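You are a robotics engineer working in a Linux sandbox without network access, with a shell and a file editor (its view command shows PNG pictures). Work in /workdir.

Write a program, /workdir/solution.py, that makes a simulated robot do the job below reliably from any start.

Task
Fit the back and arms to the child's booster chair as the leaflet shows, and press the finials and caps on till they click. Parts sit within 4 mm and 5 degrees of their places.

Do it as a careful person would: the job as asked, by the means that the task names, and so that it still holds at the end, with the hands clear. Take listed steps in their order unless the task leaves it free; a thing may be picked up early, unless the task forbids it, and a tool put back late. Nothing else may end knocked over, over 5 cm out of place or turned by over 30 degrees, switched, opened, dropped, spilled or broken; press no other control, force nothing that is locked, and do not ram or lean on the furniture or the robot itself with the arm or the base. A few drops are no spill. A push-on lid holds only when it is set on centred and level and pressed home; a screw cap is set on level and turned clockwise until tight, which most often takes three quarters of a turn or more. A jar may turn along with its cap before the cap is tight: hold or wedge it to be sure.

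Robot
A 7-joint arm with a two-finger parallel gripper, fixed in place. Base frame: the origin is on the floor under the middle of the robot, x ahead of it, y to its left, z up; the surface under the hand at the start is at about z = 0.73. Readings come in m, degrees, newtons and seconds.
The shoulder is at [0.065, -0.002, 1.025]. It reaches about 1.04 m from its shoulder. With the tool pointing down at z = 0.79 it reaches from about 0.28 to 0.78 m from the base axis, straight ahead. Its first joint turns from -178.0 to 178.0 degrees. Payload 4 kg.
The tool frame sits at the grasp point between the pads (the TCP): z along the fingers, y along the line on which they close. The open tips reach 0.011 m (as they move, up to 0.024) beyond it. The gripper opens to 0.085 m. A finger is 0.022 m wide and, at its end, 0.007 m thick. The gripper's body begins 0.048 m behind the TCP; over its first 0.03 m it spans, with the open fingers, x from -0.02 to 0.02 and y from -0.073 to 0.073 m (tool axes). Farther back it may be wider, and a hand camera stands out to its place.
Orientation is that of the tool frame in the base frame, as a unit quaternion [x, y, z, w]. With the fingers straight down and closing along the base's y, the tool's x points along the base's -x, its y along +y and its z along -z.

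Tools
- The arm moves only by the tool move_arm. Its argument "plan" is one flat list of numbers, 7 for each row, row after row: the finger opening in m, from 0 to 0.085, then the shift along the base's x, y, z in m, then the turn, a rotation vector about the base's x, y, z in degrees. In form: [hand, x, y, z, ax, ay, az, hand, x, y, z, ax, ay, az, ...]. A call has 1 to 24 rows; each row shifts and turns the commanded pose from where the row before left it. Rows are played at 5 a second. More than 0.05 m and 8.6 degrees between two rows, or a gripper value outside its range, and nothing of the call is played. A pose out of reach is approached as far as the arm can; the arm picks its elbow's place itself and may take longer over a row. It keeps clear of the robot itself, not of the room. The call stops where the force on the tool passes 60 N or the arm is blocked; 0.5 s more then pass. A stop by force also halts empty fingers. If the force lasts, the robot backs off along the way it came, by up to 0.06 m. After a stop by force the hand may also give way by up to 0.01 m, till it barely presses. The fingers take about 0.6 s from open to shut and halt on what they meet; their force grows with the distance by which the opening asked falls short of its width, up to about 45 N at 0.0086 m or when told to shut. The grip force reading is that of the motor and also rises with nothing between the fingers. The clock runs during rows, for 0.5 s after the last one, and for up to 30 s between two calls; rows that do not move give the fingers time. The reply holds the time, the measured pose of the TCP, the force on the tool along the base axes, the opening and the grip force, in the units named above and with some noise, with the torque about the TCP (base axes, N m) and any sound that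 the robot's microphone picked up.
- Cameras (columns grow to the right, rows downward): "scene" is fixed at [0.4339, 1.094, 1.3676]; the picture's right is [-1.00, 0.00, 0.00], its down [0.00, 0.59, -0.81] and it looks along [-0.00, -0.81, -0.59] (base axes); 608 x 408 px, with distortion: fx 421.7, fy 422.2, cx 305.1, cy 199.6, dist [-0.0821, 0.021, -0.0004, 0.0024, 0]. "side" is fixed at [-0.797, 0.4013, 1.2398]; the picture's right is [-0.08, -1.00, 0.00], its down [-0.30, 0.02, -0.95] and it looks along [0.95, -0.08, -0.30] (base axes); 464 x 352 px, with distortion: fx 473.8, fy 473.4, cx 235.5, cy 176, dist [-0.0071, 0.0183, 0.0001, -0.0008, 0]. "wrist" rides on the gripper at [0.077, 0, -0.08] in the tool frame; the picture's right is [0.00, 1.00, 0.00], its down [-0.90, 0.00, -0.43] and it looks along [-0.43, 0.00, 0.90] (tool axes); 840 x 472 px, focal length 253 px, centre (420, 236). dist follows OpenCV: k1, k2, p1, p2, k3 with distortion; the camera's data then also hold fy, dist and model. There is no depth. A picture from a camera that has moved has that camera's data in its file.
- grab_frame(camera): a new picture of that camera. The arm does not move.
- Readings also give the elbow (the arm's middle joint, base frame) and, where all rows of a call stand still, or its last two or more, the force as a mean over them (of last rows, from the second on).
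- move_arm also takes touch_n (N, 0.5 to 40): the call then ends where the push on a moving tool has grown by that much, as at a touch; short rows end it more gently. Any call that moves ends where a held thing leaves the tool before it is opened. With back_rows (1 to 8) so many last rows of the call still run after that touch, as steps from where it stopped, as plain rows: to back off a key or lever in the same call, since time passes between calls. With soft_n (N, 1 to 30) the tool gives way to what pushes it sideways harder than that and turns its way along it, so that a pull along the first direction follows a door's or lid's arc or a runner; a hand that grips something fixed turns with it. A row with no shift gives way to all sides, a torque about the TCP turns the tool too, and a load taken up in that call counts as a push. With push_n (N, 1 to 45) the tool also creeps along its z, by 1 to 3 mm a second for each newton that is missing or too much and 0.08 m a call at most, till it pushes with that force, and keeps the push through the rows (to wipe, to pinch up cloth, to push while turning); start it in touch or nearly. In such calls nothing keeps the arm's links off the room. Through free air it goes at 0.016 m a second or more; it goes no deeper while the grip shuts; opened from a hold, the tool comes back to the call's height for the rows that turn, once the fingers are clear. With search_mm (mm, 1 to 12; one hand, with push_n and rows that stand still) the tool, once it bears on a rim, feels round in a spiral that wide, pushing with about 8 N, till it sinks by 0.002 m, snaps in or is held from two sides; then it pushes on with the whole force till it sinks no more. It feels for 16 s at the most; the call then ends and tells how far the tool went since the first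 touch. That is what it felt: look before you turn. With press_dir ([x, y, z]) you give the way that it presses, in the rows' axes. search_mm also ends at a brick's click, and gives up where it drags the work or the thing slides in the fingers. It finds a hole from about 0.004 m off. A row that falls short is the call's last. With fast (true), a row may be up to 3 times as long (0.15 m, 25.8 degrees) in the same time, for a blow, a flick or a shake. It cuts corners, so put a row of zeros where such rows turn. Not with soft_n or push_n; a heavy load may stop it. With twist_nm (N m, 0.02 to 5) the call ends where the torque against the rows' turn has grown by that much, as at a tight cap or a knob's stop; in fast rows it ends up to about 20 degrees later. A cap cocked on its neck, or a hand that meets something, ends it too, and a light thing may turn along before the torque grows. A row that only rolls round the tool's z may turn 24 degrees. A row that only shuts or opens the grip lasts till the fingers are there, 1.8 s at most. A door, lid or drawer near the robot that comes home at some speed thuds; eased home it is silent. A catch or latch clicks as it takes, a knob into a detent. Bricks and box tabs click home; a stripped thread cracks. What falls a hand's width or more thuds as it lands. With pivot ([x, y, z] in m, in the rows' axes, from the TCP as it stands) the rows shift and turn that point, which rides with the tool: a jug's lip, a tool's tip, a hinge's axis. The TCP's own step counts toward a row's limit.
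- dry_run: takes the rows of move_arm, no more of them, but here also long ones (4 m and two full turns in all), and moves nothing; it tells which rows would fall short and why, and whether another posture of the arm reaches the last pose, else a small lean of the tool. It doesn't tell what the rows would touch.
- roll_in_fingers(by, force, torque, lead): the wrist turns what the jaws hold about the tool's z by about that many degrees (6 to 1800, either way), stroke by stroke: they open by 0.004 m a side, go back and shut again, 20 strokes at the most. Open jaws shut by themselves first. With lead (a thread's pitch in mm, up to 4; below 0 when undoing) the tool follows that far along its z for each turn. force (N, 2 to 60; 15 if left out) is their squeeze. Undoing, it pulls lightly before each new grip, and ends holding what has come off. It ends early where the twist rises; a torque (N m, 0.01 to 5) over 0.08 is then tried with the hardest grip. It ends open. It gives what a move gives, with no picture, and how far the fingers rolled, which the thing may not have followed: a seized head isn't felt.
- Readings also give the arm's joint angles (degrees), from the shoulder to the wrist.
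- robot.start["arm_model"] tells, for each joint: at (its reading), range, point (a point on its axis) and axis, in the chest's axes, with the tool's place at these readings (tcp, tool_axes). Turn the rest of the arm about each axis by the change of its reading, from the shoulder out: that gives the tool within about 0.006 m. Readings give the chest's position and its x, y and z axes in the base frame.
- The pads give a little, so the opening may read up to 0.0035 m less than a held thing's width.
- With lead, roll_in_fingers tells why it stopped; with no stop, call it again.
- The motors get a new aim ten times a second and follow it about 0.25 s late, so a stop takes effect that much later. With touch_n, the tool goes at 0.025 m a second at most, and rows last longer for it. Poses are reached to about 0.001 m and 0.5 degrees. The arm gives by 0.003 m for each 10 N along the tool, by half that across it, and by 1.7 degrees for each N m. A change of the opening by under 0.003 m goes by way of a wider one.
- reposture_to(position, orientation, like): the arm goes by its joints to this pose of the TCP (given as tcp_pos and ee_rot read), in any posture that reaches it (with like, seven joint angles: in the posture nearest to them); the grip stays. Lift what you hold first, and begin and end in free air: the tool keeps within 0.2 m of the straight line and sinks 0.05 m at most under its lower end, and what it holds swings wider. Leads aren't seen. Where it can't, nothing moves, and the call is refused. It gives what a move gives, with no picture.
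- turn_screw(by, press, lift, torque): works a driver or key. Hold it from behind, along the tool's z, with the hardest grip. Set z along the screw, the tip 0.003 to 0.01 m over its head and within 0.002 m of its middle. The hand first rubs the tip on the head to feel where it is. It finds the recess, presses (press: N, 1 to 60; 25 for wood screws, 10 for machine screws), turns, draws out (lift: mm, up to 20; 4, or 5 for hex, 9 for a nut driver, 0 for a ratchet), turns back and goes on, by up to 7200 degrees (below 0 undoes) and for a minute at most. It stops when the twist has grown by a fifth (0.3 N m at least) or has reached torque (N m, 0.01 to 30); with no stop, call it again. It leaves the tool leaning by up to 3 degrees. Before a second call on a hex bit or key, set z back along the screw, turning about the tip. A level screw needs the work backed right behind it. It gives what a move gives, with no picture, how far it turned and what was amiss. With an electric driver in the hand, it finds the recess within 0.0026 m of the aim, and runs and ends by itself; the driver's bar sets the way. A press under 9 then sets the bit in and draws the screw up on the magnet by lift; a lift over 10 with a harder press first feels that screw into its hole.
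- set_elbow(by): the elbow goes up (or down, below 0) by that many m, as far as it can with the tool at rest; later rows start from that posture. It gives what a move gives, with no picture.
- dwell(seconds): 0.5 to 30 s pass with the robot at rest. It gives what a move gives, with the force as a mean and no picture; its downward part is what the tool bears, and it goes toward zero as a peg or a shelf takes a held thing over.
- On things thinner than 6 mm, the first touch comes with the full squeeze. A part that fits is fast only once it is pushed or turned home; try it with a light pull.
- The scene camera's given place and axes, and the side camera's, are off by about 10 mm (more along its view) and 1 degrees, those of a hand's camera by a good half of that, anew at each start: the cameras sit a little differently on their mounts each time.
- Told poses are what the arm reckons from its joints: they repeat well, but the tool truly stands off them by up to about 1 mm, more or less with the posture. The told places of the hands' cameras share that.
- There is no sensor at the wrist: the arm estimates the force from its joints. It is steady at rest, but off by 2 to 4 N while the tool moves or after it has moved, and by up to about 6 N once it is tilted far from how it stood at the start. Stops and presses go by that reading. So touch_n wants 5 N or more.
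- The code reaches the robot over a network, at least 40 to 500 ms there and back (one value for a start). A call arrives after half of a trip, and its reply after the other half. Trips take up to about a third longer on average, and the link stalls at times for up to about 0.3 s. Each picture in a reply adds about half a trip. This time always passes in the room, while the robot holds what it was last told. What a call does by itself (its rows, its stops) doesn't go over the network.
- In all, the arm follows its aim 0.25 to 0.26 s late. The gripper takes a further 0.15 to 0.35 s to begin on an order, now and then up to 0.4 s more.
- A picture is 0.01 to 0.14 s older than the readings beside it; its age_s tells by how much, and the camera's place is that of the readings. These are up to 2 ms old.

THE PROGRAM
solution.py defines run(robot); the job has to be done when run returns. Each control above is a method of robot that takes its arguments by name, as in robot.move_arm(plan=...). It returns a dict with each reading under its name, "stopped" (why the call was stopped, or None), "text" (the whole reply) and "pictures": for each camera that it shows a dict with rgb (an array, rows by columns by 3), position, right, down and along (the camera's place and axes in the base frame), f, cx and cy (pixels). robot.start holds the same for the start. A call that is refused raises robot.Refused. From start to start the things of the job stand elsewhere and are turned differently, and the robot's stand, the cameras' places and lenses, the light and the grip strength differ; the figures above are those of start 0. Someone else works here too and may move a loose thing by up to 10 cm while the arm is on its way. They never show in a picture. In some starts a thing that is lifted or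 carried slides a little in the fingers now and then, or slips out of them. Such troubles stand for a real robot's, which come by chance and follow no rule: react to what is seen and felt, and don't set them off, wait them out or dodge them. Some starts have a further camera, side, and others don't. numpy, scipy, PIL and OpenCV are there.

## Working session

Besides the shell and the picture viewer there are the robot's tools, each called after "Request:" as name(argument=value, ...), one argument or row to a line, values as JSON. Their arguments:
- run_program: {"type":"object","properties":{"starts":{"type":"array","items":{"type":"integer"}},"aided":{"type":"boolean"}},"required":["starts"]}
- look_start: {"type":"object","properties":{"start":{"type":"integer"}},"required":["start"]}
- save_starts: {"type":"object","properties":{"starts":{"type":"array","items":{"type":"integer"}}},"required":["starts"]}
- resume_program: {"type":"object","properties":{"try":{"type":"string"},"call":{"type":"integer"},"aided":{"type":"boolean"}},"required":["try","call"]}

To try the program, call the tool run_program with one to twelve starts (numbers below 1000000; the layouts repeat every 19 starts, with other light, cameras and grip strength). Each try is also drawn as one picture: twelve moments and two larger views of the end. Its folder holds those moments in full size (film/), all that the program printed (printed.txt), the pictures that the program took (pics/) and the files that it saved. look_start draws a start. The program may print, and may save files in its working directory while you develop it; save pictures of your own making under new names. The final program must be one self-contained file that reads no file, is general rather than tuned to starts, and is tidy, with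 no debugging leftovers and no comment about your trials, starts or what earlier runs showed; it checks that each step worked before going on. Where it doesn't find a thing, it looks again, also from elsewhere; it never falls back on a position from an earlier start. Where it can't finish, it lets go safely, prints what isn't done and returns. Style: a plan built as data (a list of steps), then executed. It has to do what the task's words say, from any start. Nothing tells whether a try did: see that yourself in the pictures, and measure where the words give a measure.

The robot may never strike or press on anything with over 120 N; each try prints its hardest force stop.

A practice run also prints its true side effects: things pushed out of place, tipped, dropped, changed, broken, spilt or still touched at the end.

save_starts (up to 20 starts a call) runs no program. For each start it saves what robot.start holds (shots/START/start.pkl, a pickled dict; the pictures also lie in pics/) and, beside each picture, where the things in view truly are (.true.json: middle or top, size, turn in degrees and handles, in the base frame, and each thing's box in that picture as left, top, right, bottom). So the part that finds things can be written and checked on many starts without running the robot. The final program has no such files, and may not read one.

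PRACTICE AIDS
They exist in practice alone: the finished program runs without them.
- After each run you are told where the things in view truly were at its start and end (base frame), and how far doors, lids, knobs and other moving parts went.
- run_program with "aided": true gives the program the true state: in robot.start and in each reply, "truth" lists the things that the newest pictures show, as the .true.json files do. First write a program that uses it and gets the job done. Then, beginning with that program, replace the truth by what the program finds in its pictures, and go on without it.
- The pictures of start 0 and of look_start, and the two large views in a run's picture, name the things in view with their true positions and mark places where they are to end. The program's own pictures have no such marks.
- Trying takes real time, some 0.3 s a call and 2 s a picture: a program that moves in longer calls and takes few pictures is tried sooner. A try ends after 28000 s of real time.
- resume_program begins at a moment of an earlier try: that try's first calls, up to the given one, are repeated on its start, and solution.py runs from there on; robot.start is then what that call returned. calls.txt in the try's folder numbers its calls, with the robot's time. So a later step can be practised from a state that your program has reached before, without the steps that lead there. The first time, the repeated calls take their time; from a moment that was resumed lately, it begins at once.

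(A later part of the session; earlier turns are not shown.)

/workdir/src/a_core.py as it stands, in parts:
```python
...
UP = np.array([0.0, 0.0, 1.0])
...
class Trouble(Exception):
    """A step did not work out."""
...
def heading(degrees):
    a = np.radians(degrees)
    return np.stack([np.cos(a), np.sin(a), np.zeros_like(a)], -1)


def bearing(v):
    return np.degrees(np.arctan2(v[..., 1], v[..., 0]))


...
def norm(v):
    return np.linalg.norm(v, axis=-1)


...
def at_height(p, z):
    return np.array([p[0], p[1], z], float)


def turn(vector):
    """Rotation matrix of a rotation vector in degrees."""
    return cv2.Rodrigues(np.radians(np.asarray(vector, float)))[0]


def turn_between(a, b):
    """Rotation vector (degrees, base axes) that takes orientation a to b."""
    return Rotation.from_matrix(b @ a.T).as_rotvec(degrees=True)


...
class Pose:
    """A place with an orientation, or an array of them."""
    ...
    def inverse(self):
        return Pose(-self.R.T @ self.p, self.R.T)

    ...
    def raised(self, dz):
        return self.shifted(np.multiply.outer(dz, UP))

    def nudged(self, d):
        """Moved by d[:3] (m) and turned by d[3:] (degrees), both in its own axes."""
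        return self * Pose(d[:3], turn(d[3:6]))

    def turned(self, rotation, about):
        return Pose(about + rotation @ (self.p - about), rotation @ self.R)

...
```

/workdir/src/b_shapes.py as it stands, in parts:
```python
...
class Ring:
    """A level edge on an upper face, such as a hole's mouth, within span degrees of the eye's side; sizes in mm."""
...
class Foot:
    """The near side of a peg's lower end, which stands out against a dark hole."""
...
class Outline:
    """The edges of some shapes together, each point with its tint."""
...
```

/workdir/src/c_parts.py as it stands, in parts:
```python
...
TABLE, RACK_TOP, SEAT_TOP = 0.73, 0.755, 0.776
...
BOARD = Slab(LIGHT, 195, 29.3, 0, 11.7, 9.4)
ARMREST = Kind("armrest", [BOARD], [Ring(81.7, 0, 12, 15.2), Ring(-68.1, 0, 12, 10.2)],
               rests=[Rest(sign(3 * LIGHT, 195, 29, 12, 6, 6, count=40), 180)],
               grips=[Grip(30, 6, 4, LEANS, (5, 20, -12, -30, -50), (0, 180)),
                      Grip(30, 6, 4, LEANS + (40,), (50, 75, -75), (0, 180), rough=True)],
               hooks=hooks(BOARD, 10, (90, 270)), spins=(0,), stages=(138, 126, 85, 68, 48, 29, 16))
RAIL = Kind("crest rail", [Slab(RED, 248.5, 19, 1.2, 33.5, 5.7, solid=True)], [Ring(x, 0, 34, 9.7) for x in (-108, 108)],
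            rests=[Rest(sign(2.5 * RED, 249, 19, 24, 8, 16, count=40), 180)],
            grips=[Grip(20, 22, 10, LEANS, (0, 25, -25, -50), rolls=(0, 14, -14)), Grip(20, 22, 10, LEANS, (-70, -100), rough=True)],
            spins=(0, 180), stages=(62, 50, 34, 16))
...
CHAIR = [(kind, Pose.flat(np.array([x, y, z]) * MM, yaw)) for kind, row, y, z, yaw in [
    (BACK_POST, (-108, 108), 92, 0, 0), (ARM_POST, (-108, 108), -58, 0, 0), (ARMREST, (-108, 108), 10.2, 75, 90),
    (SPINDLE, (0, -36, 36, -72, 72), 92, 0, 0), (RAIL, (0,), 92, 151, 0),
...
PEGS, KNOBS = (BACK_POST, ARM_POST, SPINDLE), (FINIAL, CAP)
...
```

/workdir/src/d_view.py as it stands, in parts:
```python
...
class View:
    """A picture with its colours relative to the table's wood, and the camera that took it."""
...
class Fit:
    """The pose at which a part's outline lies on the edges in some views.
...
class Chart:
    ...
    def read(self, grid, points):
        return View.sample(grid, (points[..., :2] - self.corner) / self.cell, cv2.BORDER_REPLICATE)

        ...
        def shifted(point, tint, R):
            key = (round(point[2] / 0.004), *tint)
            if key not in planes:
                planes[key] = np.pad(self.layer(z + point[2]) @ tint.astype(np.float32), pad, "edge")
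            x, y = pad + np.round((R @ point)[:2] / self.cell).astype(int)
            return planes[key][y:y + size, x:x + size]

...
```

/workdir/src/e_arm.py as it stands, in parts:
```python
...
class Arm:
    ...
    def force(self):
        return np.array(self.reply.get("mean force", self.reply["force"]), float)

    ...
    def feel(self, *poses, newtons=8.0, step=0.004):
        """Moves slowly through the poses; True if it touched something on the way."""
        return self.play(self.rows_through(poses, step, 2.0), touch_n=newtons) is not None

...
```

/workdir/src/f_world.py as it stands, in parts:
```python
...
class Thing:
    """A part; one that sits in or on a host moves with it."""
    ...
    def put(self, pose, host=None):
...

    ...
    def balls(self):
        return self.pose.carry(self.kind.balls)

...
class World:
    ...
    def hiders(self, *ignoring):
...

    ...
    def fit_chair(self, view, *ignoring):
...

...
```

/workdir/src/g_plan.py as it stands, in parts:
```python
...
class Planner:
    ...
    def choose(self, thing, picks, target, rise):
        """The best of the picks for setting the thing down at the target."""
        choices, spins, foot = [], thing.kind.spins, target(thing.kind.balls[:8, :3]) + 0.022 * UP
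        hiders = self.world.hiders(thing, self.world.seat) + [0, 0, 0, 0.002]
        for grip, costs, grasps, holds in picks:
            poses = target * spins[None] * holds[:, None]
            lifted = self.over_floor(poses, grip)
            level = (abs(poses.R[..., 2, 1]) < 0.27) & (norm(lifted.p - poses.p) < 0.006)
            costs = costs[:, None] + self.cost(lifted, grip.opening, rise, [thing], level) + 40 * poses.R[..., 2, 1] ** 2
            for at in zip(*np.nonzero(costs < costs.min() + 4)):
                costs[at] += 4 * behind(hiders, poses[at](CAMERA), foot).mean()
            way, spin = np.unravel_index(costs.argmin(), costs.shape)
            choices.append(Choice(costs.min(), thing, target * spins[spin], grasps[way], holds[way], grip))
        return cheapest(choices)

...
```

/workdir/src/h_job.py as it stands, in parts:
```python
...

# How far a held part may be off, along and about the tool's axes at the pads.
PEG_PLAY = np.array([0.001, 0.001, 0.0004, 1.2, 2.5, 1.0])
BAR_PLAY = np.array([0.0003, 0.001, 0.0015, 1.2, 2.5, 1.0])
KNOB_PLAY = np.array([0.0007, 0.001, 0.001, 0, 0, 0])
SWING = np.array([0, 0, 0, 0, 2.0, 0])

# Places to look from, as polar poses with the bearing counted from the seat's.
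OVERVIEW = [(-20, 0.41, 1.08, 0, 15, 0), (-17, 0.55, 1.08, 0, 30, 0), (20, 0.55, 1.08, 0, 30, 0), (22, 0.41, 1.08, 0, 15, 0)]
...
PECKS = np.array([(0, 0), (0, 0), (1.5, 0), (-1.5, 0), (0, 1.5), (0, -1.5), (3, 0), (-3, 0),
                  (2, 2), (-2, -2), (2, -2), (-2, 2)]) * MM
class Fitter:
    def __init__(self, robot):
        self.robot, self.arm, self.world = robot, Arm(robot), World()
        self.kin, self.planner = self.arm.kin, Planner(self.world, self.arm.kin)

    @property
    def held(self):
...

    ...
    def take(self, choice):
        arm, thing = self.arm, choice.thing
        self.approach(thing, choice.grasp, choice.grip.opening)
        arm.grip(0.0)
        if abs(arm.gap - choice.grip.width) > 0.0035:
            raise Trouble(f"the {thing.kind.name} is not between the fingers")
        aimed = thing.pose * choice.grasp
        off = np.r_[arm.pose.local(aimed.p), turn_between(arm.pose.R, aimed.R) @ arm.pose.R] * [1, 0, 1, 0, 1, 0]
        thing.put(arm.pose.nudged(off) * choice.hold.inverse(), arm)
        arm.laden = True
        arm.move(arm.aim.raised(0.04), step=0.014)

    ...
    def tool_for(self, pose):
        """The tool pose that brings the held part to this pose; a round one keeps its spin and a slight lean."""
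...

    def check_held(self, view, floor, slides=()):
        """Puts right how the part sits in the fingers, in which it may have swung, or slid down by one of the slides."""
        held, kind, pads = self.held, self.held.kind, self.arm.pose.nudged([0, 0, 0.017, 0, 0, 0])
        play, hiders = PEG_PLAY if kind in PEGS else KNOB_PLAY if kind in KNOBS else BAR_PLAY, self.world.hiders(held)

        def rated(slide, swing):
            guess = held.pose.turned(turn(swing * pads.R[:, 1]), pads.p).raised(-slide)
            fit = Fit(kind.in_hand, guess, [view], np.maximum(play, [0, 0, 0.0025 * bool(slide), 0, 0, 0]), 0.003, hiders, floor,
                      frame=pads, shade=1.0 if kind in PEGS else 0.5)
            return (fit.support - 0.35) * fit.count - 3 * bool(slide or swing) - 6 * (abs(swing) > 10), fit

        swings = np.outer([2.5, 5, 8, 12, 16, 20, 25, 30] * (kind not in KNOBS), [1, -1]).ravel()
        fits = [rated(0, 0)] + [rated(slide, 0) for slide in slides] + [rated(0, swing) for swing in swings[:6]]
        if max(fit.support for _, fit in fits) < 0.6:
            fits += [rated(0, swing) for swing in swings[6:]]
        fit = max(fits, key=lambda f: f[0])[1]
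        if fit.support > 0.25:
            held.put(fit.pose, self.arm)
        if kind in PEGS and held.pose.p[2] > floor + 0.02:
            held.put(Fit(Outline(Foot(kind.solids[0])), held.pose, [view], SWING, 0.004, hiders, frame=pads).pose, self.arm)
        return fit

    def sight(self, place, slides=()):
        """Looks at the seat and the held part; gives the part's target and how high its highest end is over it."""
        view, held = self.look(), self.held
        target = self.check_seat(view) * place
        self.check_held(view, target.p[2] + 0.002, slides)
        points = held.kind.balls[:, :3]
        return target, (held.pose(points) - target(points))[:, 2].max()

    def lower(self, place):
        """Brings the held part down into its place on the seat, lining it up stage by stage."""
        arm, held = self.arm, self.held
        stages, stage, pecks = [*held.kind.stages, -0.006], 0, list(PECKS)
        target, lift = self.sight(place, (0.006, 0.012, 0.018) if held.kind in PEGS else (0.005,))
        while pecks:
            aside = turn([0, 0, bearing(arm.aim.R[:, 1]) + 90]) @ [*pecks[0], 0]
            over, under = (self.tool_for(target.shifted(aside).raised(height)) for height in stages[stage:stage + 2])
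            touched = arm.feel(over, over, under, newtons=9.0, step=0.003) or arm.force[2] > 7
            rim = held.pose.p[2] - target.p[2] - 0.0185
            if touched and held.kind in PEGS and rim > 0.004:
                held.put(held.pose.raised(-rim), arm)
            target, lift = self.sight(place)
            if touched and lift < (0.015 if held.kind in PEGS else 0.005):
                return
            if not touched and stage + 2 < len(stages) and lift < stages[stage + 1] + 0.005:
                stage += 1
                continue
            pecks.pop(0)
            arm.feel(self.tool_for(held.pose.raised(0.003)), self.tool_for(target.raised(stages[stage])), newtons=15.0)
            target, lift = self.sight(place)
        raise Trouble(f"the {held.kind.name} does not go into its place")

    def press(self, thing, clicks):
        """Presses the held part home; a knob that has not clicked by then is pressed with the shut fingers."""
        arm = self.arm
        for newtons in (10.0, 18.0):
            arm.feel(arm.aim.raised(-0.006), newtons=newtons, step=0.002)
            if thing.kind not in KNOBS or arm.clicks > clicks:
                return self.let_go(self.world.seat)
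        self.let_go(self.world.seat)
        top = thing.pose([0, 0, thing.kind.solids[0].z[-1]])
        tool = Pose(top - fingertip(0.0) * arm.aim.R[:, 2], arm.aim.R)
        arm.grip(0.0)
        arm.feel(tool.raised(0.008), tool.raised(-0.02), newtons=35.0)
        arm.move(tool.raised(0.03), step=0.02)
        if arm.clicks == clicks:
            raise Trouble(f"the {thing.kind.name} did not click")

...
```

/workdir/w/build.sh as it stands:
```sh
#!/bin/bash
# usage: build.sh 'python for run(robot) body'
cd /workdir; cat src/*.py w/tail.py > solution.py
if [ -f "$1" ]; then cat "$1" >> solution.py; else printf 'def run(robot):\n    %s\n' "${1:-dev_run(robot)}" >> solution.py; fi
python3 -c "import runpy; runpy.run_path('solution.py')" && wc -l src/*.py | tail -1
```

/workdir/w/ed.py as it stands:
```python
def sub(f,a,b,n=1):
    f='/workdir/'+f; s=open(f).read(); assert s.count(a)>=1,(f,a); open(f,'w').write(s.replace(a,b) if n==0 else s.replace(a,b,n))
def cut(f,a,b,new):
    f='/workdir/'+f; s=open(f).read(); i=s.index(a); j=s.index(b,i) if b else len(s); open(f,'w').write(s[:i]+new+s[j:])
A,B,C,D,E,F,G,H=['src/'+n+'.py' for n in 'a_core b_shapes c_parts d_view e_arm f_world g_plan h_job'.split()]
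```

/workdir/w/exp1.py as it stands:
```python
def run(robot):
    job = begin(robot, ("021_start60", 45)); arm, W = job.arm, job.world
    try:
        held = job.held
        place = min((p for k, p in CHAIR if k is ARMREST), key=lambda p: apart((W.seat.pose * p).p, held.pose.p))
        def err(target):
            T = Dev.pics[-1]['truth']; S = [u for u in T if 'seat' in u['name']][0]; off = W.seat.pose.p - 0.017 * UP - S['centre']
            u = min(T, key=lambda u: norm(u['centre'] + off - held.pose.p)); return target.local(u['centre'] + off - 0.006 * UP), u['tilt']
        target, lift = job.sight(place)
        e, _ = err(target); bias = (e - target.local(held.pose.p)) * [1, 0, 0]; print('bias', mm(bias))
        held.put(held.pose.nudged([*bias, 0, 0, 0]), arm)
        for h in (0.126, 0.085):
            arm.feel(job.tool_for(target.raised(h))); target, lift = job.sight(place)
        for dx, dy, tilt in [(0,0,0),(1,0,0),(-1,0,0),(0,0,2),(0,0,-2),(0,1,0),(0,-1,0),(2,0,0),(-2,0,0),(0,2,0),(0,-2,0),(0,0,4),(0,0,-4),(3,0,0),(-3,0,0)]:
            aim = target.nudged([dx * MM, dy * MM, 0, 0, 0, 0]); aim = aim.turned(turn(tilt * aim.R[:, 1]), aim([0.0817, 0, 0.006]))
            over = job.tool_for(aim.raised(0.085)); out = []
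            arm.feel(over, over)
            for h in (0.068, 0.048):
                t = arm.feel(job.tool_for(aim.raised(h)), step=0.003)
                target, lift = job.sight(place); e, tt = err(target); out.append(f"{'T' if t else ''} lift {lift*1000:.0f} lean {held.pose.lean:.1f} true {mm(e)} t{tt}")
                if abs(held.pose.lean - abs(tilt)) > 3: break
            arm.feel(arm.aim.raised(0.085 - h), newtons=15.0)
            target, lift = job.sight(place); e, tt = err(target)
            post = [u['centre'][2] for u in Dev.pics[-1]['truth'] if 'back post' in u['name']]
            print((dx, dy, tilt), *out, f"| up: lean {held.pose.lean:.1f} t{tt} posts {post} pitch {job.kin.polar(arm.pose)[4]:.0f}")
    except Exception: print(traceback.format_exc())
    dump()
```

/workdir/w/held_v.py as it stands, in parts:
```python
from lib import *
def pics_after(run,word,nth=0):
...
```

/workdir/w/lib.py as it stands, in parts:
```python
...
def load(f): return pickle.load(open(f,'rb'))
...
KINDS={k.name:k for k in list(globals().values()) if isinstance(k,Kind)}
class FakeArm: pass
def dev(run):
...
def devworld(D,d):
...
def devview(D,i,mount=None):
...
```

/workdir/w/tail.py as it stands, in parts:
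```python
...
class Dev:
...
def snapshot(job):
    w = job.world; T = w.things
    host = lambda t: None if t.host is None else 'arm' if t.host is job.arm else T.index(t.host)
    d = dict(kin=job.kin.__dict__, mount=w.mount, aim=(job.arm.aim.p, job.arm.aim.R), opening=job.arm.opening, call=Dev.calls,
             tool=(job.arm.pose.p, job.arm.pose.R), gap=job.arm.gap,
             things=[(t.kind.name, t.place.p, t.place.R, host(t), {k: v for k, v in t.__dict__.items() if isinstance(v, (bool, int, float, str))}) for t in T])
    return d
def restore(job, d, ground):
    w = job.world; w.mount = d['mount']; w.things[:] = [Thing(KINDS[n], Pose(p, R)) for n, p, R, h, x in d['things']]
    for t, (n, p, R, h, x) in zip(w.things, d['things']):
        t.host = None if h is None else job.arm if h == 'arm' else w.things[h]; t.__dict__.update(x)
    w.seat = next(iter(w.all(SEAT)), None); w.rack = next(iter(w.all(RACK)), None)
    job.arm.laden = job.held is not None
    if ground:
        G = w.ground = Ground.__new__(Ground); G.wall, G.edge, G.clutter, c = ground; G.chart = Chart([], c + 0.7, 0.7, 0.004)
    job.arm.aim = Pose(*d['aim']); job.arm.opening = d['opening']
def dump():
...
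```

View /workdir/w/o.png

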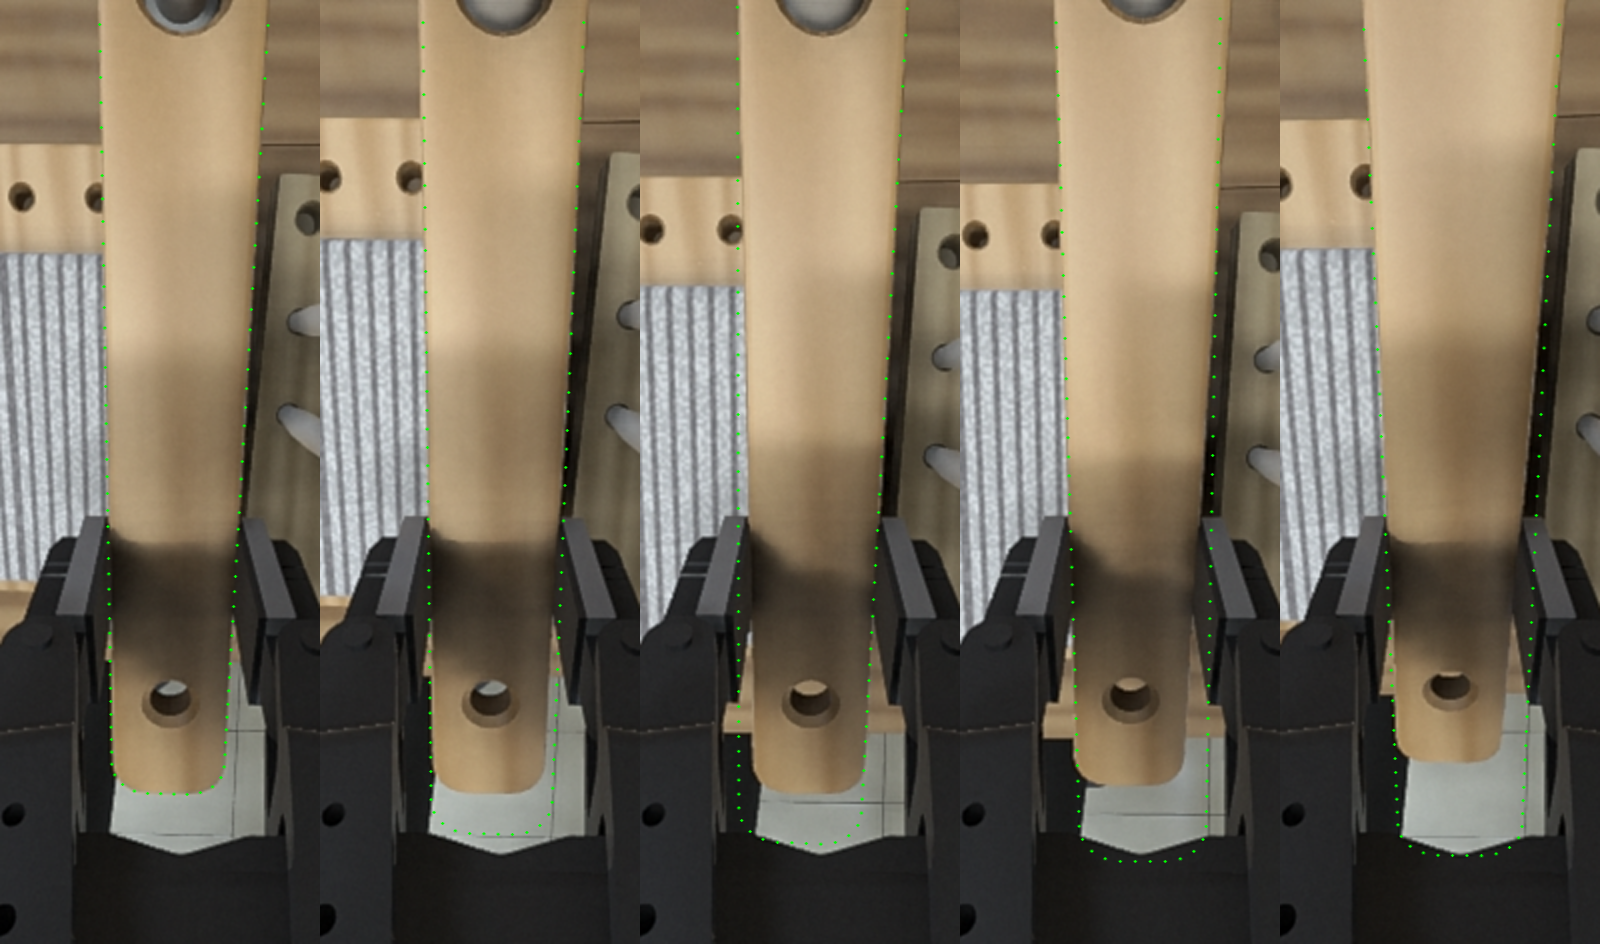

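```bash
cd /workdir/w; cat > armset.py <<'E'
from held_v import *
out=[]
for run in ['022_start60']+[f'021_start{s}' for s in (60,54,58,5,9,42)]+['018_start13','018_start9','018_start2']:
    D=dev(run)
    if run.startswith('022'): seqs=[(devworld(dev('021_start60'),dev('021_start60')['states'][45]),list(range(len(D['pics']))))]
    else: seqs=[(devworld(D,s),pics_after(run,'lower',n)) for n,s in enumerate([s for s in D['states'] if s['name']=='lower'])]
    for W0,ks in seqs:
        if W0.held.kind not in (ARMREST,RAIL): continue
        seq=[]
        for k in ks:
            v,W=devview(D,k); T=D['pics'][k]['truth']; S=[u for u in T if 'seat' in u['name']]; f=W.fit_chair(v)
            if not S or f.support<.4: continue
            off=at_height(f.pose.p,SEAT_TOP)-0.017*UP-S[0]['centre']; blind=W.arm.pose*W0.held.place
            u=min([u for u in T if ('rail' if W0.held.kind is RAIL else 'chair armrest') in u['name']],key=lambda u:norm(u['centre']+off-blind.p))
            b=np.s_[:,320:520]
            seq.append((dict(colour=v.colour[b].astype(np.float16),free=v.free[b].astype(np.float16),rgb=v.rgb[b].copy(),middle=v.middle-[320,0],focal=v.focal),(v.pose.p,v.pose.R),(W.arm.pose.p,W.arm.pose.R),W.hiders(W.held),u['centre']+off,u['tilt']))
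        out.append((run,W0.held.kind.name,(W0.held.place.p,W0.held.place.R),seq))
pickle.dump(out,open('armset.pkl','wb')); print([(o[0][-7:],o[1][:3],len(o[3])) for o in out])
E
python3 armset.py; cat > armbench.py <<'E'
from lib import *
def data():
    out=[]
    for r,k,p,seq in load('/workdir/w/armset.pkl'):
        vs=[]
        for d,pose,tool,hid,c,t in seq:
            v=View.__new__(View); v.__dict__.update(d); v.dist=None; v.colour=v.colour.astype(np.float32); v.free=v.free.astype(np.float32)
            v.pose,v.tool,v.hid,v.centre,v.tilt=Pose(*pose),Pose(*tool),hid,c,t
            v.slopes=[cv2.Sobel(np.log(v.colour+0.15),cv2.CV_32F,*e,ksize=1)/2 for e in ((1,0),(0,1))]; vs.append(v)
        out.append((r,KINDS[k],Pose(*p),vs))
    return out
S=data()
def bench(fn,name,verbose=False):
    E=[];t=time.time();res={}
    for i,(r,kind,p0,vs) in enumerate(S):
        pl=p0;o=[]
        for j,v in enumerate(vs):
            pl=fn(v,kind,p0,pl); res[i,j]=pl; P=v.tool*pl; e=(v.centre-P(kind.solids[0].middle))@P.R*1000
            E.append([kind is RAIL,P.lean-v.tilt,*e]); o.append(f'{P.lean:.0f}/{v.tilt}')
        if verbose: print(r[-7:],kind.name[:3],' '.join(o))
    E=np.array(E)
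    for k in (0,1):
        e=E[E[:,0]==k,1:]; print(name,'rail' if k else 'arm ','mean',e.mean(0).round(2),'sd',e.std(0).round(2),'max',abs(e).max(0).round(1),f'{time.time()-t:.0f}s')
    return res
def make(shape=None,pad=.017,doubt=np.array([.0003,.0007,.0004,.5,1.5,.7]),shade=.5,reach=.002,pen=3):
    PAD=np.array([0,0,pad])
    def fn(v,kind,p0,pl):
        k=shape if shape and kind is ARMREST else kind.in_hand; now=turn_between(p0.R,pl.R)[1]; pads=v.tool*Pose(PAD)
        def rated(s):
            f=Fit(k,v.tool*p0.turned(turn([0,now+s,0]),PAD),[v],doubt,reach,v.hid,frame=pads,shade=shade)
            return (f.support-.35)*f.count-pen*bool(s)-abs(s)/4,f
        return v.tool.inverse()*max([rated(s) for s in (0,2.5,-2.5,5,-5,8,-8,11,-11,14,-14,17,-17)],key=lambda f:f[0])[1].pose
    return fn
if __name__=='__main__':
    bench(make(),'anch',True)
    H=Outline(BOARD,Ring(81.7,0,11.7,18.5),Ring(-68.1,0,11.7,13.5))
    bench(make(H),'rings',True)
E
python3 armbench.py
```

```text
[('start60', 'arm', 48), ('start60', 'arm', 4), ('start60', 'arm', 14), ('start54', 'arm', 4), ('start54', 'arm', 4), ('start54', 'cre', 3), ('start58', 'arm', 4), ('start58', 'arm', 4), ('start58', 'cre', 3), ('_start5', 'arm', 4), ('_start5', 'arm', 4), ('_start5', 'cre', 3), ('_start9', 'arm', 4), ('_start9', 'arm', 4), ('_start9', 'cre', 3), ('start42', 'arm', 7), ('start13', 'arm', 4), ('start13', 'arm', 4), ('start13', 'cre', 3), ('_start9', 'arm', 4), ('_start9', 'arm', 4), ('_start2', 'arm', 4), ('_start2', 'arm', 4)]
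start60 arm 0/1 3/3 1/1 1/1 0/1 1/1 3/4 6/7 6/6 6/7 10/10 10/10 5/6 6/7 6/7 13/13 13/14 14/14 9/10 9/9 9/9 9/10 11/10 9/10 9/10 9/9 9/9 7/7 7/7 7/7 6/7 8/9 9/9 7/8 8/9 8/9 4/5 3/4 4/4 7/7 8/8 8/8 5/5 6/7 6/7 5/6 7/7 7/7
start60 arm 1/0 2/0 1/1 5/4
start60 arm 0/1 0/1 1/1 17/16 10/1 6/3 6/4 6/4 6/4 5/4 7/6 7/6 7/5 9/8
start54 arm 1/0 0/0 0/1 1/1
start54 arm 1/0 1/1 0/1 2/3
start54 cre 0/0 0/0 1/0
start58 arm 1/0 1/2 1/2 2/4
start58 arm 1/0 1/1 0/1 1/1
start58 cre 0/0 1/1 0/0
_start5 arm 1/0 1/0 2/0 1/1
_start5 arm 1/0 1/0 1/1 1/1
_start5 cre 1/0 1/2 0/2
_start9 arm 1/0 1/0 1/1 1/1
_start9 arm 5/4 1/0 1/1 2/2
_start9 cre 1/0 1/0 1/1
start42 arm 0/0 1/1 1/1 15/16 18/17 4/3 1/1
start13 arm 0/0 2/4 4/5 7/7
start13 arm 2/0 1/1 0/1 1/4
start13 cre 1/0 1/2 1/2
_start9 arm 1/0 1/2 1/1 1/1
_start9 arm 4/4 1/1 1/1 0/2
_start2 arm 2/0 1/1 2/1 1/3
_start2 arm 0/0 1/0 0/0 1/1
anch arm  mean [0.02 0.43 0.03 0.73] sd [1.17 0.96 0.53 1.13] max [8.7 2.8 1.9 4. ] 12s
anch rail mean [ 0.03 -0.64 -0.02  0.08] sd [0.84 1.28 0.51 0.49] max [1.7 2.  1.1 1. ] 12s
start60 arm 1/1 3/3 1/1 1/1 1/1 1/1 3/4 5/7 6/6 7/7 10/10 9/10 6/6 7/7 6/7 12/13 12/14 12/14 8/10 9/9 8/9 8/10 8/10 9/10 9/10 9/9 8/9 6/7 6/7 6/7 5/7 8/9 7/9 7/8 7/9 8/9 4/5 3/4 3/4 6/7 6/8 7/8 3/5 5/7 5/7 5/6 7/7 6/7
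start60 arm 1/0 2/0 2/1 5/4
start60 arm 0/1 1/1 1/1 13/16 3/1 7/3 7/4 6/4 6/4 5/4 7/6 7/6 6/5 9/8
start54 arm 0/0 0/0 1/1 2/1
start54 arm 0/0 1/1 1/1 3/3
start54 cre 0/0 0/0 1/0
start58 arm 1/0 1/2 0/2 7/4
start58 arm 0/0 1/1 1/1 1/1
start58 cre 0/0 1/1 0/0
_start5 arm 1/0 1/0 1/0 0/1
_start5 arm 1/0 0/0 1/1 1/1
_start5 cre 1/0 1/2 0/2
_start9 arm 1/0 1/0 1/1 2/1
_start9 arm 4/4 0/0 2/1 2/2
_start9 cre 1/0 1/0 1/1
start42 arm 1/0 2/1 0/1 15/16 16/17 2/3 1/1
start13 arm 0/0 2/4 4/5 7/7
start13 arm 0/0 1/1 2/1 1/4
start13 cre 1/0 1/2 1/2
_start9 arm 2/0 0/2 1/1 1/1
_start9 arm 3/4 1/1 0/1 2/2
_start2 arm 2/0 1/1 2/1 1/3
_start2 arm 0/0 0/0 0/0 0/1
rings arm  mean [-0.23  0.44  0.05  0.62] sd [1.17 0.81 0.54 1.44] max [ 3.7  2.5  1.9 10.3] 16s
rings rail mean [ 0.03 -0.64 -0.02  0.08] sd [0.84 1.28 0.51 0.49] max [1.7 2.  1.1 1. ] 16s
```

```bash
cd /workdir/w; cat > t.py <<'E'
from ed import *
cut(H,'    def check_held(','    def sight(','''    def check_held(self, view, floor, slides=()):
        """Puts right how the part sits in the fingers, in which it may have swung, or slid down by one of the slides."""
        held, kind, tool = self.held, self.held.kind, self.arm.pose
        play = PEG_PLAY if kind in PEGS else KNOB_PLAY if kind in KNOBS else BAR_PLAY
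        pads, hiders, swung = tool * Pose(PADS), self.world.hiders(held), turn_between(self.hold.R, held.place.R)[1]

        def rated(slide, swing):
            guess = (tool * self.hold.turned(turn([0, swung + swing, 0]), PADS)).raised(-slide)
            fit = Fit(kind.in_hand, guess, [view], np.maximum(play, [0, 0, 0.0025 * bool(slide), 0, 0, 0]), 0.003, hiders, floor,
                      frame=pads, shade=1.0 if kind in PEGS else 0.5)
            return (fit.support - 0.35) * fit.count - 3 * bool(slide or swing) - abs(swing) / 5, fit, slide

        swings = np.outer([2.5, 5, 8, 11, 14, 17, 21, 25, 30] * (kind not in KNOBS), [1, -1]).ravel()
        _, fit, slide = max([rated(slide, 0) for slide in (0, *slides)] + [rated(0, swing) for swing in swings], key=lambda f: f[0])
        if fit.support > 0.25:
            held.put(fit.pose, self.arm)
            self.hold = held.place if slide else self.hold
        if kind in PEGS and held.pose.p[2] > floor + 0.02:
            held.put(Fit(Outline(Foot(kind.solids[0])), held.pose, [view], SWING, 0.004, hiders, frame=pads).pose, self.arm)
        return fit

''')
sub(H,'BAR_PLAY = np.array([0.0003, 0.001, 0.0015, 1.2, 2.5, 1.0])','BAR_PLAY = np.array([0.0003, 0.0007, 0.0004, 0.5, 1.5, 0.7])')
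sub(H,'# How far a held part may be off, along and about the tool\'s axes at the pads.\n','# Where the pads meet a part, and how far it may be off along and about the tool\'s axes there.\nPADS = np.array([0, 0, 0.017])\n')
sub(H,'''choice.hold.inverse(), arm)
        arm.laden = True''','''choice.hold.inverse(), arm)
        self.hold, arm.laden = thing.place, True''')
sub(H,'''                held.put(held.pose.raised(-rim), arm)
''','''                held.put(held.pose.raised(-rim), arm)
                self.hold = held.place
''')
sub(H,"Planner(self.world, self.arm.kin)\n","Planner(self.world, self.arm.kin)\n        self.hold = None\n")
sub('w/tail.py',"    job.arm.laden = job.held is not None\n","    job.arm.laden = job.held is not None; job.hold = Pose(*d['hold']) if d.get('hold') else job.held and job.held.place\n")
sub('w/tail.py',"gap=job.arm.gap,\n","gap=job.arm.gap, hold=job.hold and (job.hold.p, job.hold.R),\n")
E
python3 t.py; cat > viasrc.py <<'E'
import armbench,pegbench
from lib import *
class FW:
    def __init__(s,t,h): s.t,s.h=t,h
    def guests(s,a): return [s.t]
    def hiders(s,*a): return s.h
def call(v,kind,p0,pl,floor,slides=()):
    F=Fitter.__new__(Fitter); F.arm=FakeArm(); F.arm.pose=v.tool; t=Thing(kind,v.tool*pl,F.arm); F.world=FW(t,v.hid); F.hold=p0
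    F.check_held(v,floor,slides); return t.place
if 'a' in sys.argv[1]: armbench.bench(lambda v,k,p0,pl:call(v,k,p0,pl,0,(.005,) if pl is p0 else ()),'src','v' in sys.argv[1])
P0={id(v):p0 for r,k,p0,vs in pegbench.S for v in vs}
if 'p' in sys.argv[1]: pegbench.bench(lambda v,k,pl:call(v,k,P0[id(v)],pl,v.hole.p[2]+.002),'src','v' in sys.argv[1])
E
python3 viasrc.py apv | cut -c1-220
```

```text
start60 arm 0/1 3/3 1/1 1/1 0/1 1/1 3/4 5/7 6/6 6/7 10/10 10/10 5/6 6/7 6/7 13/13 13/14 14/14 9/10 9/9 9/9 9/10 11/10 9/10 9/10 9/9 9/9 7/7 7/7 7/7 6/7 8/9 9/9 7/8 8/9 8/9 5/5 3/4 4/4 7/7 8/8 8/8 5/5 6/7 6/7 6/6 7/7 7/7
start60 arm 1/0 2/0 4/1 5/4
start60 arm 0/1 0/1 1/1 17/16 4/1 3/3 6/4 6/4 6/4 5/4 7/6 7/6 7/5 9/8
start54 arm 1/0 0/0 0/1 1/1
start54 arm 0/0 1/1 1/1 2/3
start54 cre 0/0 1/0 1/0
start58 arm 1/0 1/2 1/2 2/4
start58 arm 1/0 1/1 0/1 1/1
start58 cre 0/0 1/1 0/0
_start5 arm 2/0 1/0 2/0 1/1
_start5 arm 1/0 1/0 1/1 1/1
_start5 cre 1/0 1/2 0/2
_start9 arm 1/0 1/0 1/1 1/1
_start9 arm 4/4 1/0 1/1 2/2
_start9 cre 1/0 1/0 1/1
start42 arm 0/0 1/1 1/1 15/16 18/17 4/3 1/1
start13 arm 0/0 2/4 4/5 7/7
start13 arm 0/0 0/1 1/1 4/4
start13 cre 1/0 1/2 1/2
_start9 arm 1/0 1/2 1/1 1/1
_start9 arm 3/4 1/1 1/1 1/2
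_start2 arm 2/0 1/1 1/1 2/3
_start2 arm 1/0 1/0 0/0 1/1
src arm  mean [-0.02  0.46  0.03  0.89] sd [0.87 0.99 0.55 1.05] max [3.3 2.8 2.  4. ] 15s
src rail mean [ 0.05 -0.64 -0.03  0.07] sd [0.85 1.28 0.51 0.49] max [1.7 2.  1.1 1. ] 15s
0 start12 back  x(-5.9,-0.1) x(-0.9,-0.1) x(-3.6,1.3) x(-5.0,-0.4) x(-8.0,0.8) x(18.3,-2.1) x(16.1,-0.6) x(10.1,-5.3) x(8.1,-3.3) x(16.8,-3.7) x(6.0,-3.2) x(11.4,-4.7) x(8.5,-1.0) x(3.5,-7.3) x(6.6,-0.8)
1 _start2 back  x(-5.0,0.9) x(-4.8,-0.1) x(-3.1,-0.2) x(-0.2,-0.9) x(-6.4,3.0) x(0.0,-1.1) x(-6.3,1.7) x(-5.0,-0.7) x(-9.8,0.3) O(1.4,0.3)
2 _start2 back  x(-4.2,-2.8) x(-0.1,-1.6) x(-4.6,-0.4) x(-0.5,-0.7) x(-6.1,1.1) x(-1.8,-1.5) O(0.6,0.6)
3 _start2 arm p x(-2.2,-1.7) x(-0.8,-1.2) x(-3.1,-1.5) O(-0.4,0.0)
4 start60 back  O(-0.8,-0.1)
5 start60 back  O(-1.3,1.5)
6 start60 arm p O(2.8,-0.1)
7 start60 arm p O(-0.9,-0.2)
8 start60 spind x(-19.7,-5.1) x(-1.1,-3.6) x(13.9,-13.4) x(26.5,-8.8) x(-9.5,-1.9) x(-14.2,-8.7) x(-13.9,-5.7) x(-16.2,-8.1) x(-18.3,-8.9) x(30.3,-12.3) x(7.5,-8.5) x(2.4,-5.8) x(0.5,-7.8) x(-6.2,-6.2) x(-2.2,-5.7)
9 start54 back  O(0.3,0.4)
10 start54 back  O(1.3,1.5)
11 start54 arm p O(2.9,0.5)
12 start54 arm p O(-1.9,-0.3)
13 start54 spind x(6.7,-0.1) x(-1.7,-0.0) x(8.3,-1.1) O(2.0,-1.6)
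14 start54 spind O(-0.3,-1.2)
15 start54 spind O(-1.7,-0.5)
16 start54 spind O(-1.3,-0.1)
17 start54 spind x(0.6,-0.7) x(-6.2,-1.4) x(-7.3,-1.4) x(-4.6,-3.6) x(-0.0,-0.7) x(0.0,-4.2) O(0.2,-0.0)
18 start58 back  O(-0.6,-0.0)
19 start58 back  O(1.4,-0.3)
20 start58 arm p x(-0.3,-0.4) O(-0.9,1.6)
21 start58 arm p x(-1.3,-0.2) x(-3.2,-0.7) x(-3.5,0.2) O(1.2,0.3)
22 start58 spind O(2.5,-0.5)
23 start58 spind O(-0.9,-1.6)
24 start58 spind O(-1.2,-1.0)
25 start58 spind x(-0.4,-1.8) x(-3.1,-1.4) x(-3.2,-1.0) O(0.7,-0.2)
26 start58 spind x(-2.3,-0.1) O(0.1,0.6)
27 _start5 back  O(2.5,0.7)
28 _start5 back  O(0.9,0.5)
29 _start5 arm p O(-2.1,-0.2)
30 _start5 arm p x(-1.6,-0.0) O(0.2,0.2)
31 _start5 spind x(-2.8,1.4) O(-1.4,0.6)
32 _start5 spind x(-2.2,-0.6) O(-0.8,-0.1)
33 _start5 spind x(-1.4,0.6) O(-1.8,0.9)
34 _start5 spind O(0.1,0.8)
35 _start5 spind x(-0.3,-4.3) O(-6.3,-5.2)
36 _start9 back  O(-0.3,-0.3)
37 _start9 back  O(0.0,-0.4)
38 _start9 arm p O(-0.4,-0.6)
39 _start9 arm p O(1.6,-0.7)
40 _start9 spind O(0.6,-0.3)
41 _start9 spind O(0.4,-0.6)
42 _start9 spind O(1.0,2.2)
43 _start9 spind x(-0.6,0.1) O(-0.4,-0.8)
44 _start9 spind O(-1.2,-1.7)
45 start42 back  O(1.2,-0.6)
46 start42 back  O(1.7,-0.3)
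47 start42 arm p O(1.5,-0.1)
48 start42 arm p O(-1.9,-0.3)
49 start13 back  O(2.3,-2.1)
50 start13 back  x(-1.3,-1.5) O(0.5,-0.4)
51 start13 arm p x(-1.0,-1.4) O(0.1,0.9)
52 start13 arm p O(-0.6,0.8)
53 start13 spind O(0.7,-0.7)
54 start13 spind x(-1.5,0.6) O(-1.3,0.1)
55 start13 spind x(-3.2,-2.1) O(-0.4,-1.1)
56 start13 spind x(-2.5,-0.3) O(0.2,-0.7)
57 start13 spind O(-0.7,-0.4)
58 _start9 back  O(0.8,-1.8)
59 _start9 back  O(-8.4,0.3)
60 _start9 arm p x(-1.9,1.4) O(-0.4,0.2)
61 _start9 arm p O(0.2,-0.1)
62 _start2 back  x(-0.8,1.8) x(-0.7,1.2) x(-2.9,-0.2) O(-1.8,-0.5)
63 _start2 back  O(0.4,1.9)
64 _start2 arm p O(-1.9,0.7)
65 _start2 arm p O(-0.7,0.9)
src     back post  cons [1.71 0.33] hit mean [0.1 0. ] sd [2.2 1. ] | |miss| q25/50 [2.5 5.1] | true mean [-0.1  0.3] sd [0.71 0.65] max 2.2
src     arm post   cons [0.76 0.2 ] hit mean [-0.1  0.2] sd [1.5 0.6] | |miss| q25/50 [1.5 2. ] | true mean [0.3 0.2] sd [0.74 0.73] max 2.0
src     spindle    cons [1.15 0.32] hit mean [-0.4 -0.5] sd [1.6 1.3] | |miss| q25/50 [2.5 6. ] | true mean [1.7 0.1] sd [3.23 0.72] max 16.0
   118s
```

```bash
cd /workdir; python3 - <<'E'
s=open('w/exp1.py').read()
s=s.replace("held.put(held.pose.nudged([*bias, 0, 0, 0]), arm)","held.put(held.pose.nudged([*bias, 0, 0, 0]), arm); job.hold = held.place")
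s=s.replace("            arm.feel(arm.aim.raised(0.085 - h), newtons=15.0)\n","            arm.feel(job.tool_for(target.raised(lift + 0.002)), job.tool_for(target.raised(0.085)), newtons=15.0)\n")
s=s.replace("[(0,0,0),(1,0,0),(-1,0,0),(0,0,2),(0,0,-2),(0,1,0),(0,-1,0),(2,0,0),(-2,0,0),(0,2,0),(0,-2,0),(0,0,4),(0,0,-4),(3,0,0),(-3,0,0)]","[(0,0,0),(-1,0,0),(1,0,0),(0,0,2),(0,1,0),(0,-1,0),(-2,0,0),(0,2,0),(0,-2,0),(2,0,0),(0,0,4),(0,0,-2),(-3,0,0),(3,0,0),(0,0,-4)]")
s=s.replace("            post = [","            if min(u['centre'][2] for u in Dev.pics[-1]['truth'] if 'back post' in u['name']) < 0.85: print(out); break\n            post = [")
open('w/exp1.py','w').write(s)
E
w/build.sh w/exp1.py
```

```text
 1603 total
```

Request:
resume_program(
  try="021_start60",
  call=130,
  aided=true,
)

```text
start 60: the program ran to its end; ended at 414 s after 110 calls; force stops 0; side effects: booster arm0 is still touched; picture: runs/023_start60/film.png
truly, at the start (base frame, m): booster chair seat middle [0.488, 0.411, 0.759], turned -46.0 degrees; chair back post middle [0.673, 0.278, 0.844], turned -48.0 degrees; chair back post middle [0.641, 0.314, 0.844], turned -48.0 degrees; chair arm post middle [0.525, 0.144, 0.795], turned -48.0 degrees; chair arm post middle [0.492, 0.18, 0.795], turned -48.0 degrees; chair spindle middle [0.636, 0.245, 0.826], turned -48.0 degrees; chair spindle middle [0.604, 0.28, 0.826], turned -48.0 degrees; chair spindle middle [0.599, 0.211, 0.826], turned -48.0 degrees; chair spindle middle [0.567, 0.247, 0.826], turned -48.0 degrees; chair spindle middle [0.562, 0.178, 0.826], turned -48.0 degrees; chair armrest middle [0.246, 0.519, 0.736], turned 58.0 degrees; chair armrest middle [0.407, 0.65, 0.736], turned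 -25.0 degrees; red crest rail middle [0.736, 0.227, 0.747], turned 57.0 degrees; red chair finial middle [0.328, 0.321, 0.741], turned 69.0 degrees; red chair finial middle [0.414, 0.25, 0.741], turned -32.0 degrees; dark armrest cap middle [0.236, 0.374, 0.738], turned 167.0 degrees
truly, at the end (base frame, m): booster chair seat middle [0.454, 0.379, 0.759], turned -46.0 degrees; chair back post middle [0.595, 0.366, 0.864], turned -45.0 degrees; chair back post middle [0.444, 0.521, 0.864], turned 14.0 degrees; chair arm post middle [0.488, 0.261, 0.815], turned -30.0 degrees; chair arm post middle [0.337, 0.416, 0.815], turned -15.0 degrees; chair spindle middle [0.636, 0.245, 0.826], turned -48.0 degrees; chair spindle middle [0.604, 0.28, 0.826], turned -48.0 degrees; chair spindle middle [0.599, 0.211, 0.826], turned -48.0 degrees; chair spindle middle [0.567, 0.247, 0.826], turned -48.0 degrees; chair spindle middle [0.562, 0.178, 0.826], turned -48.0 degrees; chair armrest middle [0.537, 0.308, 0.943], turned -45.0 degrees; chair armrest middle [0.385, 0.463, 0.857], turned -46.0 degrees; red crest rail middle [0.736, 0.227, 0.747], turned 57.0 degrees; red chair finial middle [0.24, 0.444, 0.741], turned 92.0 degrees; red chair finial middle [0.581, 0.101, 0.741], turned -67.0 degrees; dark armrest cap middle [0.236, 0.374, 0.738], turned 167.0 degrees
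bias [0.8 0.  0. ]
(0, 0, 0)  lift 69 lean 0.5 true [ 0.1  0.1 68.7] t1  lift 49 lean 0.2 true [-0.4 -0.5 49. ] t1 | up: lean 0.5 t0 posts [0.864, 0.864] pitch 10
(-1, 0, 0)  lift 68 lean 0.4 true [-1.9 -0.5 68.7] t1  lift 48 lean 0.1 true [-2.  -0.5 49. ] t1 | up: lean 0.1 t1 posts [0.864, 0.864] pitch 10
(1, 0, 0)  lift 69 lean 0.5 true [ 1.  -0.6 67.8] t1  lift 48 lean 0.4 true [ 0.9 -0.5 48.7] t0 | up: lean 0.3 t0 posts [0.864, 0.864] pitch 9
(0, 0, 2)  lift 73 lean 1.9 true [-1.2  0.1 70.9] t2  lift 56 lean 1.9 true [-0.4 -0.5 53.1] t2 | up: lean 0.6 t1 posts [0.864, 0.864] pitch 10
(0, 1, 0)  lift 68 lean 0.1 true [-0.5  0.8 68.8] t1  lift 49 lean 0.3 true [ 0.2  0.2 49. ] t1 | up: lean 0.6 t0 posts [0.864, 0.864] pitch 10
(0, -1, 0)  lift 69 lean 0.3 true [-0.  -1.2 69. ] t1  lift 50 lean 0.5 true [-1.2 -1.2 49.8] t1 | up: lean 0.2 t0 posts [0.864, 0.864] pitch 10
(-2, 0, 0)  lift 67 lean 0.2 true [-2.6  0.2 67.8] t0  lift 49 lean 0.5 true [-1.9  0.9 49. ] t1 | up: lean 0.1 t0 posts [0.864, 0.864] pitch 10
(0, 2, 0)  lift 69 lean 0.8 true [-0.7  2.3 68.9] t1  lift 50 lean 0.6 true [-0.4  2.3 50. ] t1 | up: lean 0.3 t1 posts [0.864, 0.864] pitch 10
(0, -2, 0)  lift 75 lean 2.1 true [ 0.3 -2.6 72.9] t2  lift 52 lean 2.4 true [-1.1 -1.2 49.2] t3 | up: lean 0.2 t1 posts [0.864, 0.864] pitch 5
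(2, 0, 0)  lift 71 lean 1.0 true [ 1.6  0.2 69.6] t1  lift 49 lean 0.5 true [ 1.6  0.2 48.8] t0 | up: lean 0.1 t0 posts [0.864, 0.864] pitch 5
(0, 0, 4)  lift 81 lean 4.2 true [-0.2  0.2 74.8] t4  lift 57 lean 0.8 true [-0.7 -0.6 53.8] t4 | up: lean 4.1 t4 posts [0.864, 0.864] pitch 0
(0, 0, -2)  lift 67 lean 1.3 true [-0.6  0.9 66. ] t1  lift 47 lean 1.4 true [ 0.   0.2 45.9] t2 | up: lean 0.4 t1 posts [0.864, 0.864] pitch 5
(-3, 0, 0)  lift 74 lean 1.7 true [-2.8  0.2 71.7] t2  lift 50 lean 1.9 true [-4.8 -0.6 47.9] t2 | up: lean 1.5 t1 posts [0.864, 0.864] pitch 1
(3, 0, 0)  lift 76 lean 2.5 true [ 3.6 -0.5 72.7] t2  lift 52 lean 1.5 true [ 1.2  0.  57.7] t14 | up: lean 13.3 t12 posts [0.864, 0.864] pitch -4
(0, 0, -4)  lift 72 lean 5.4 true [-1.7 -0.1 63.7] t2  lift 45 lean 2.5 true [-1.8 -0.7 42.3] t1 | up: lean 0.1 t2 posts [0.864, 0.864] pitch -18
```

```bash
cd /workdir/w; sed -i "s/\['022_start60'\]/['022_start60','023_start60']/; s/run.startswith('022')/run[:3] in ('022','023')/" armset.py; python3 armset.py >/dev/null; cat > t.py <<'E'
from armbench import *
def mk(shape=None,we=0,pen=3,div=5,reach=.002,shade=.5,doubt=BAR_PLAY):
    def fn(v,kind,p0,pl):
        k=shape if shape and kind is ARMREST else kind.in_hand; now=turn_between(p0.R,pl.R)[1]; pads=v.tool*Pose(PADS)
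        def rated(s):
            f=Fit(k,v.tool*p0.turned(turn([0,now+s,0]),PADS),[v],doubt,reach,v.hid,frame=pads,shade=shade)
            return (f.support-.35)*f.count+we*f.ends-pen*bool(s)-abs(s)/div,f
        return v.tool.inverse()*max([rated(s) for s in (0,2.5,-2.5,5,-5,8,-8,11,-11,14,-14,17,-17)],key=lambda f:f[0])[1].pose
    return fn
H=Outline(BOARD,Ring(81.7,0,11.7,18.5),Ring(-68.1,0,11.7,13.5))
H2=Outline(BOARD,Ring(81.7,0,11.7,18.5),Ring(-68.1,0,11.7,13.5),Ring(81.7,0,10,15.8),Ring(-68.1,0,10,10.6))
for n,f in dict(r3=mk(reach=.003),r2=mk(),r15=mk(reach=.0015),we=mk(we=15),H=mk(H),H2=mk(H2),H2s=mk(H2,shade=1),H215=mk(H2,reach=.0015)).items(): bench(f,n)
E
python3 t.py | grep " arm "
```

```text
r3 arm  mean [-0.02  0.39 -0.01  0.71] sd [0.94 0.85 0.51 1.1 ] max [3.4 2.8 2.  5. ] 15s
r2 arm  mean [-0.    0.39  0.    0.76] sd [1.09 0.85 0.5  1.02] max [8.7 2.8 1.9 4.3] 16s
r15 arm  mean [-0.06  0.4   0.02  0.8 ] sd [0.91 0.85 0.52 1.1 ] max [3.3 2.8 2.  4.8] 16s
we arm  mean [0.05 0.39 0.   0.7 ] sd [1.11 0.85 0.51 1.07] max [8.7 2.8 1.9 3.9] 16s
H arm  mean [-0.3   0.41  0.02  0.7 ] sd [1.24 0.73 0.54 1.42] max [ 6.2  2.5  1.9 10.3] 20s
H2 arm  mean [-0.2   0.39  0.05  0.7 ] sd [1.03 0.67 0.52 1.08] max [5.8 2.5 1.9 5.5] 25s
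H2s arm  mean [-0.1   0.41  0.02  0.66] sd [1.21 0.64 0.49 1.12] max [7.5 2.3 1.9 6.2] 25s
H215 arm  mean [-0.19  0.4   0.04  0.76] sd [1.15 0.68 0.53 1.22] max [5.7 2.4 1.9 5.6] 22s
```

```bash
cd /workdir/w; cat > t.py <<'E'
from ed import *
sub(C,'(ARMREST, (-108, 108), 10.2, 75, 90)','(ARMREST, (-108, 108), 9.5, 75, 90)')
sub(H,'def check_held(self, view, floor, slides=()):\n        """Puts right how the part sits in the fingers, in which it may have swung, or slid down by one of the slides."""',
 'def check_held(self, view, floor, widest, slides):\n        """Puts right how the part sits in the fingers: it may have swung by up to widest, or slid down by one of the slides."""')
sub(H,"swings = np.outer([2.5, 5, 8, 11, 14, 17, 21, 25, 30] * (kind not in KNOBS), [1, -1]).ravel()","swings = [side * swing for swing in SWINGS for side in (1, -1) if swing <= widest and kind not in KNOBS]")
sub(H,"SWING = np.array([0, 0, 0, 0, 2.0, 0])","FOOT_PLAY = np.array([0, 0, 0, 0, 2.0, 0])\nSWINGS = (2.5, 5, 8, 11, 14, 17, 21, 25, 30)")
sub(H,"[view], SWING,","[view], FOOT_PLAY,")
sub(H,"def sight(self, place, slides=()):","def sight(self, place, widest=5, slides=()):")
sub(H,"target.p[2] + 0.002, slides)","target.p[2] + 0.002, widest, slides)")
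cut(H,'    def lower(','    def press(','''    def lower(self, place):
        """Brings the held part down into its place on the seat, lining it up stage by stage."""
        arm, held, peg = self.arm, self.held, self.held.kind in PEGS
        stages, stage, pecks = [*held.kind.stages, -0.006], 0, list(PECKS)
        target, lift = self.sight(place, 8, (0.006, 0.012, 0.018) if peg else (0.005,))
        while pecks:
            aside, last = turn([0, 0, bearing(arm.aim.R[:, 1]) + 90]) @ [*pecks[0], 0], stage + 2 == len(stages)
            over, under = (self.tool_for(target.shifted(aside).raised(height)) for height in stages[stage:stage + 2])
            touched = arm.feel(over, over, under, newtons=9.0, step=0.003) or arm.force[2] > 7
            slid = held.pose.p[2] - target.p[2] - ON_RIM
            if touched and peg and slid > 0.004:
                held.put(held.pose.raised(-slid), arm)
                self.hold, stage = held.place, len(stages) - 2
            target, lift = self.sight(place, 5 if peg and touched == last else 30 if last or not peg else 11)
            if touched and lift < (0.015 if peg else 0.005):
                return
            if not (touched or last) and lift < stages[stage + 1] + 0.005:
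                stage += 1
                continue
            pecks.pop(0)
            lifted = [held.pose.raised(0.003 * peg), target.raised(lift + 0.003), target.raised(max(stages[stage], lift + 0.003))]
            arm.feel(*map(self.tool_for, lifted[1 - peg:]), newtons=15.0)
            target, lift = self.sight(place, 8)
        raise Trouble(f"the {held.kind.name} does not go into its place")

''')
sub(H,"# Places to look from","# How high a peg is over its place when its foot bears on the rim of the hole.\nON_RIM = 0.0185\n\n# Places to look from")
sub(G,"choices, spins, foot = [], thing.kind.spins, target(thing.kind.balls[:8, :3]) + 0.022 * UP","choices, spins = [], thing.kind.spins\n        foot = target(np.vstack([thing.kind.balls[:4, :3] + 0.029 * UP, 0.009 * heading(np.arange(0, 360, 45))]))")
sub(G,"costs < costs.min() + 4)):\n                costs[at] += 4 * behind","costs < costs.min() + 8)):\n                costs[at] += 8 * behind")
E
python3 t.py; grep -n "widest\|touched == last" ../src/h_job.py | cut -c1-160
```

```text
234:    def check_held(self, view, floor, widest, slides):
235:        """Puts right how the part sits in the fingers: it may have swung by up to widest, or slid down by one of the slides."""
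246:        swings = [side * swing for swing in SWINGS for side in (1, -1) if swing <= widest and kind not in KNOBS]
255:    def sight(self, place, widest=5, slides=()):
259:        self.check_held(view, target.p[2] + 0.002, widest, slides)
276:            target, lift = self.sight(place, 5 if peg and touched == last else 30 if last or not peg else 11)
```

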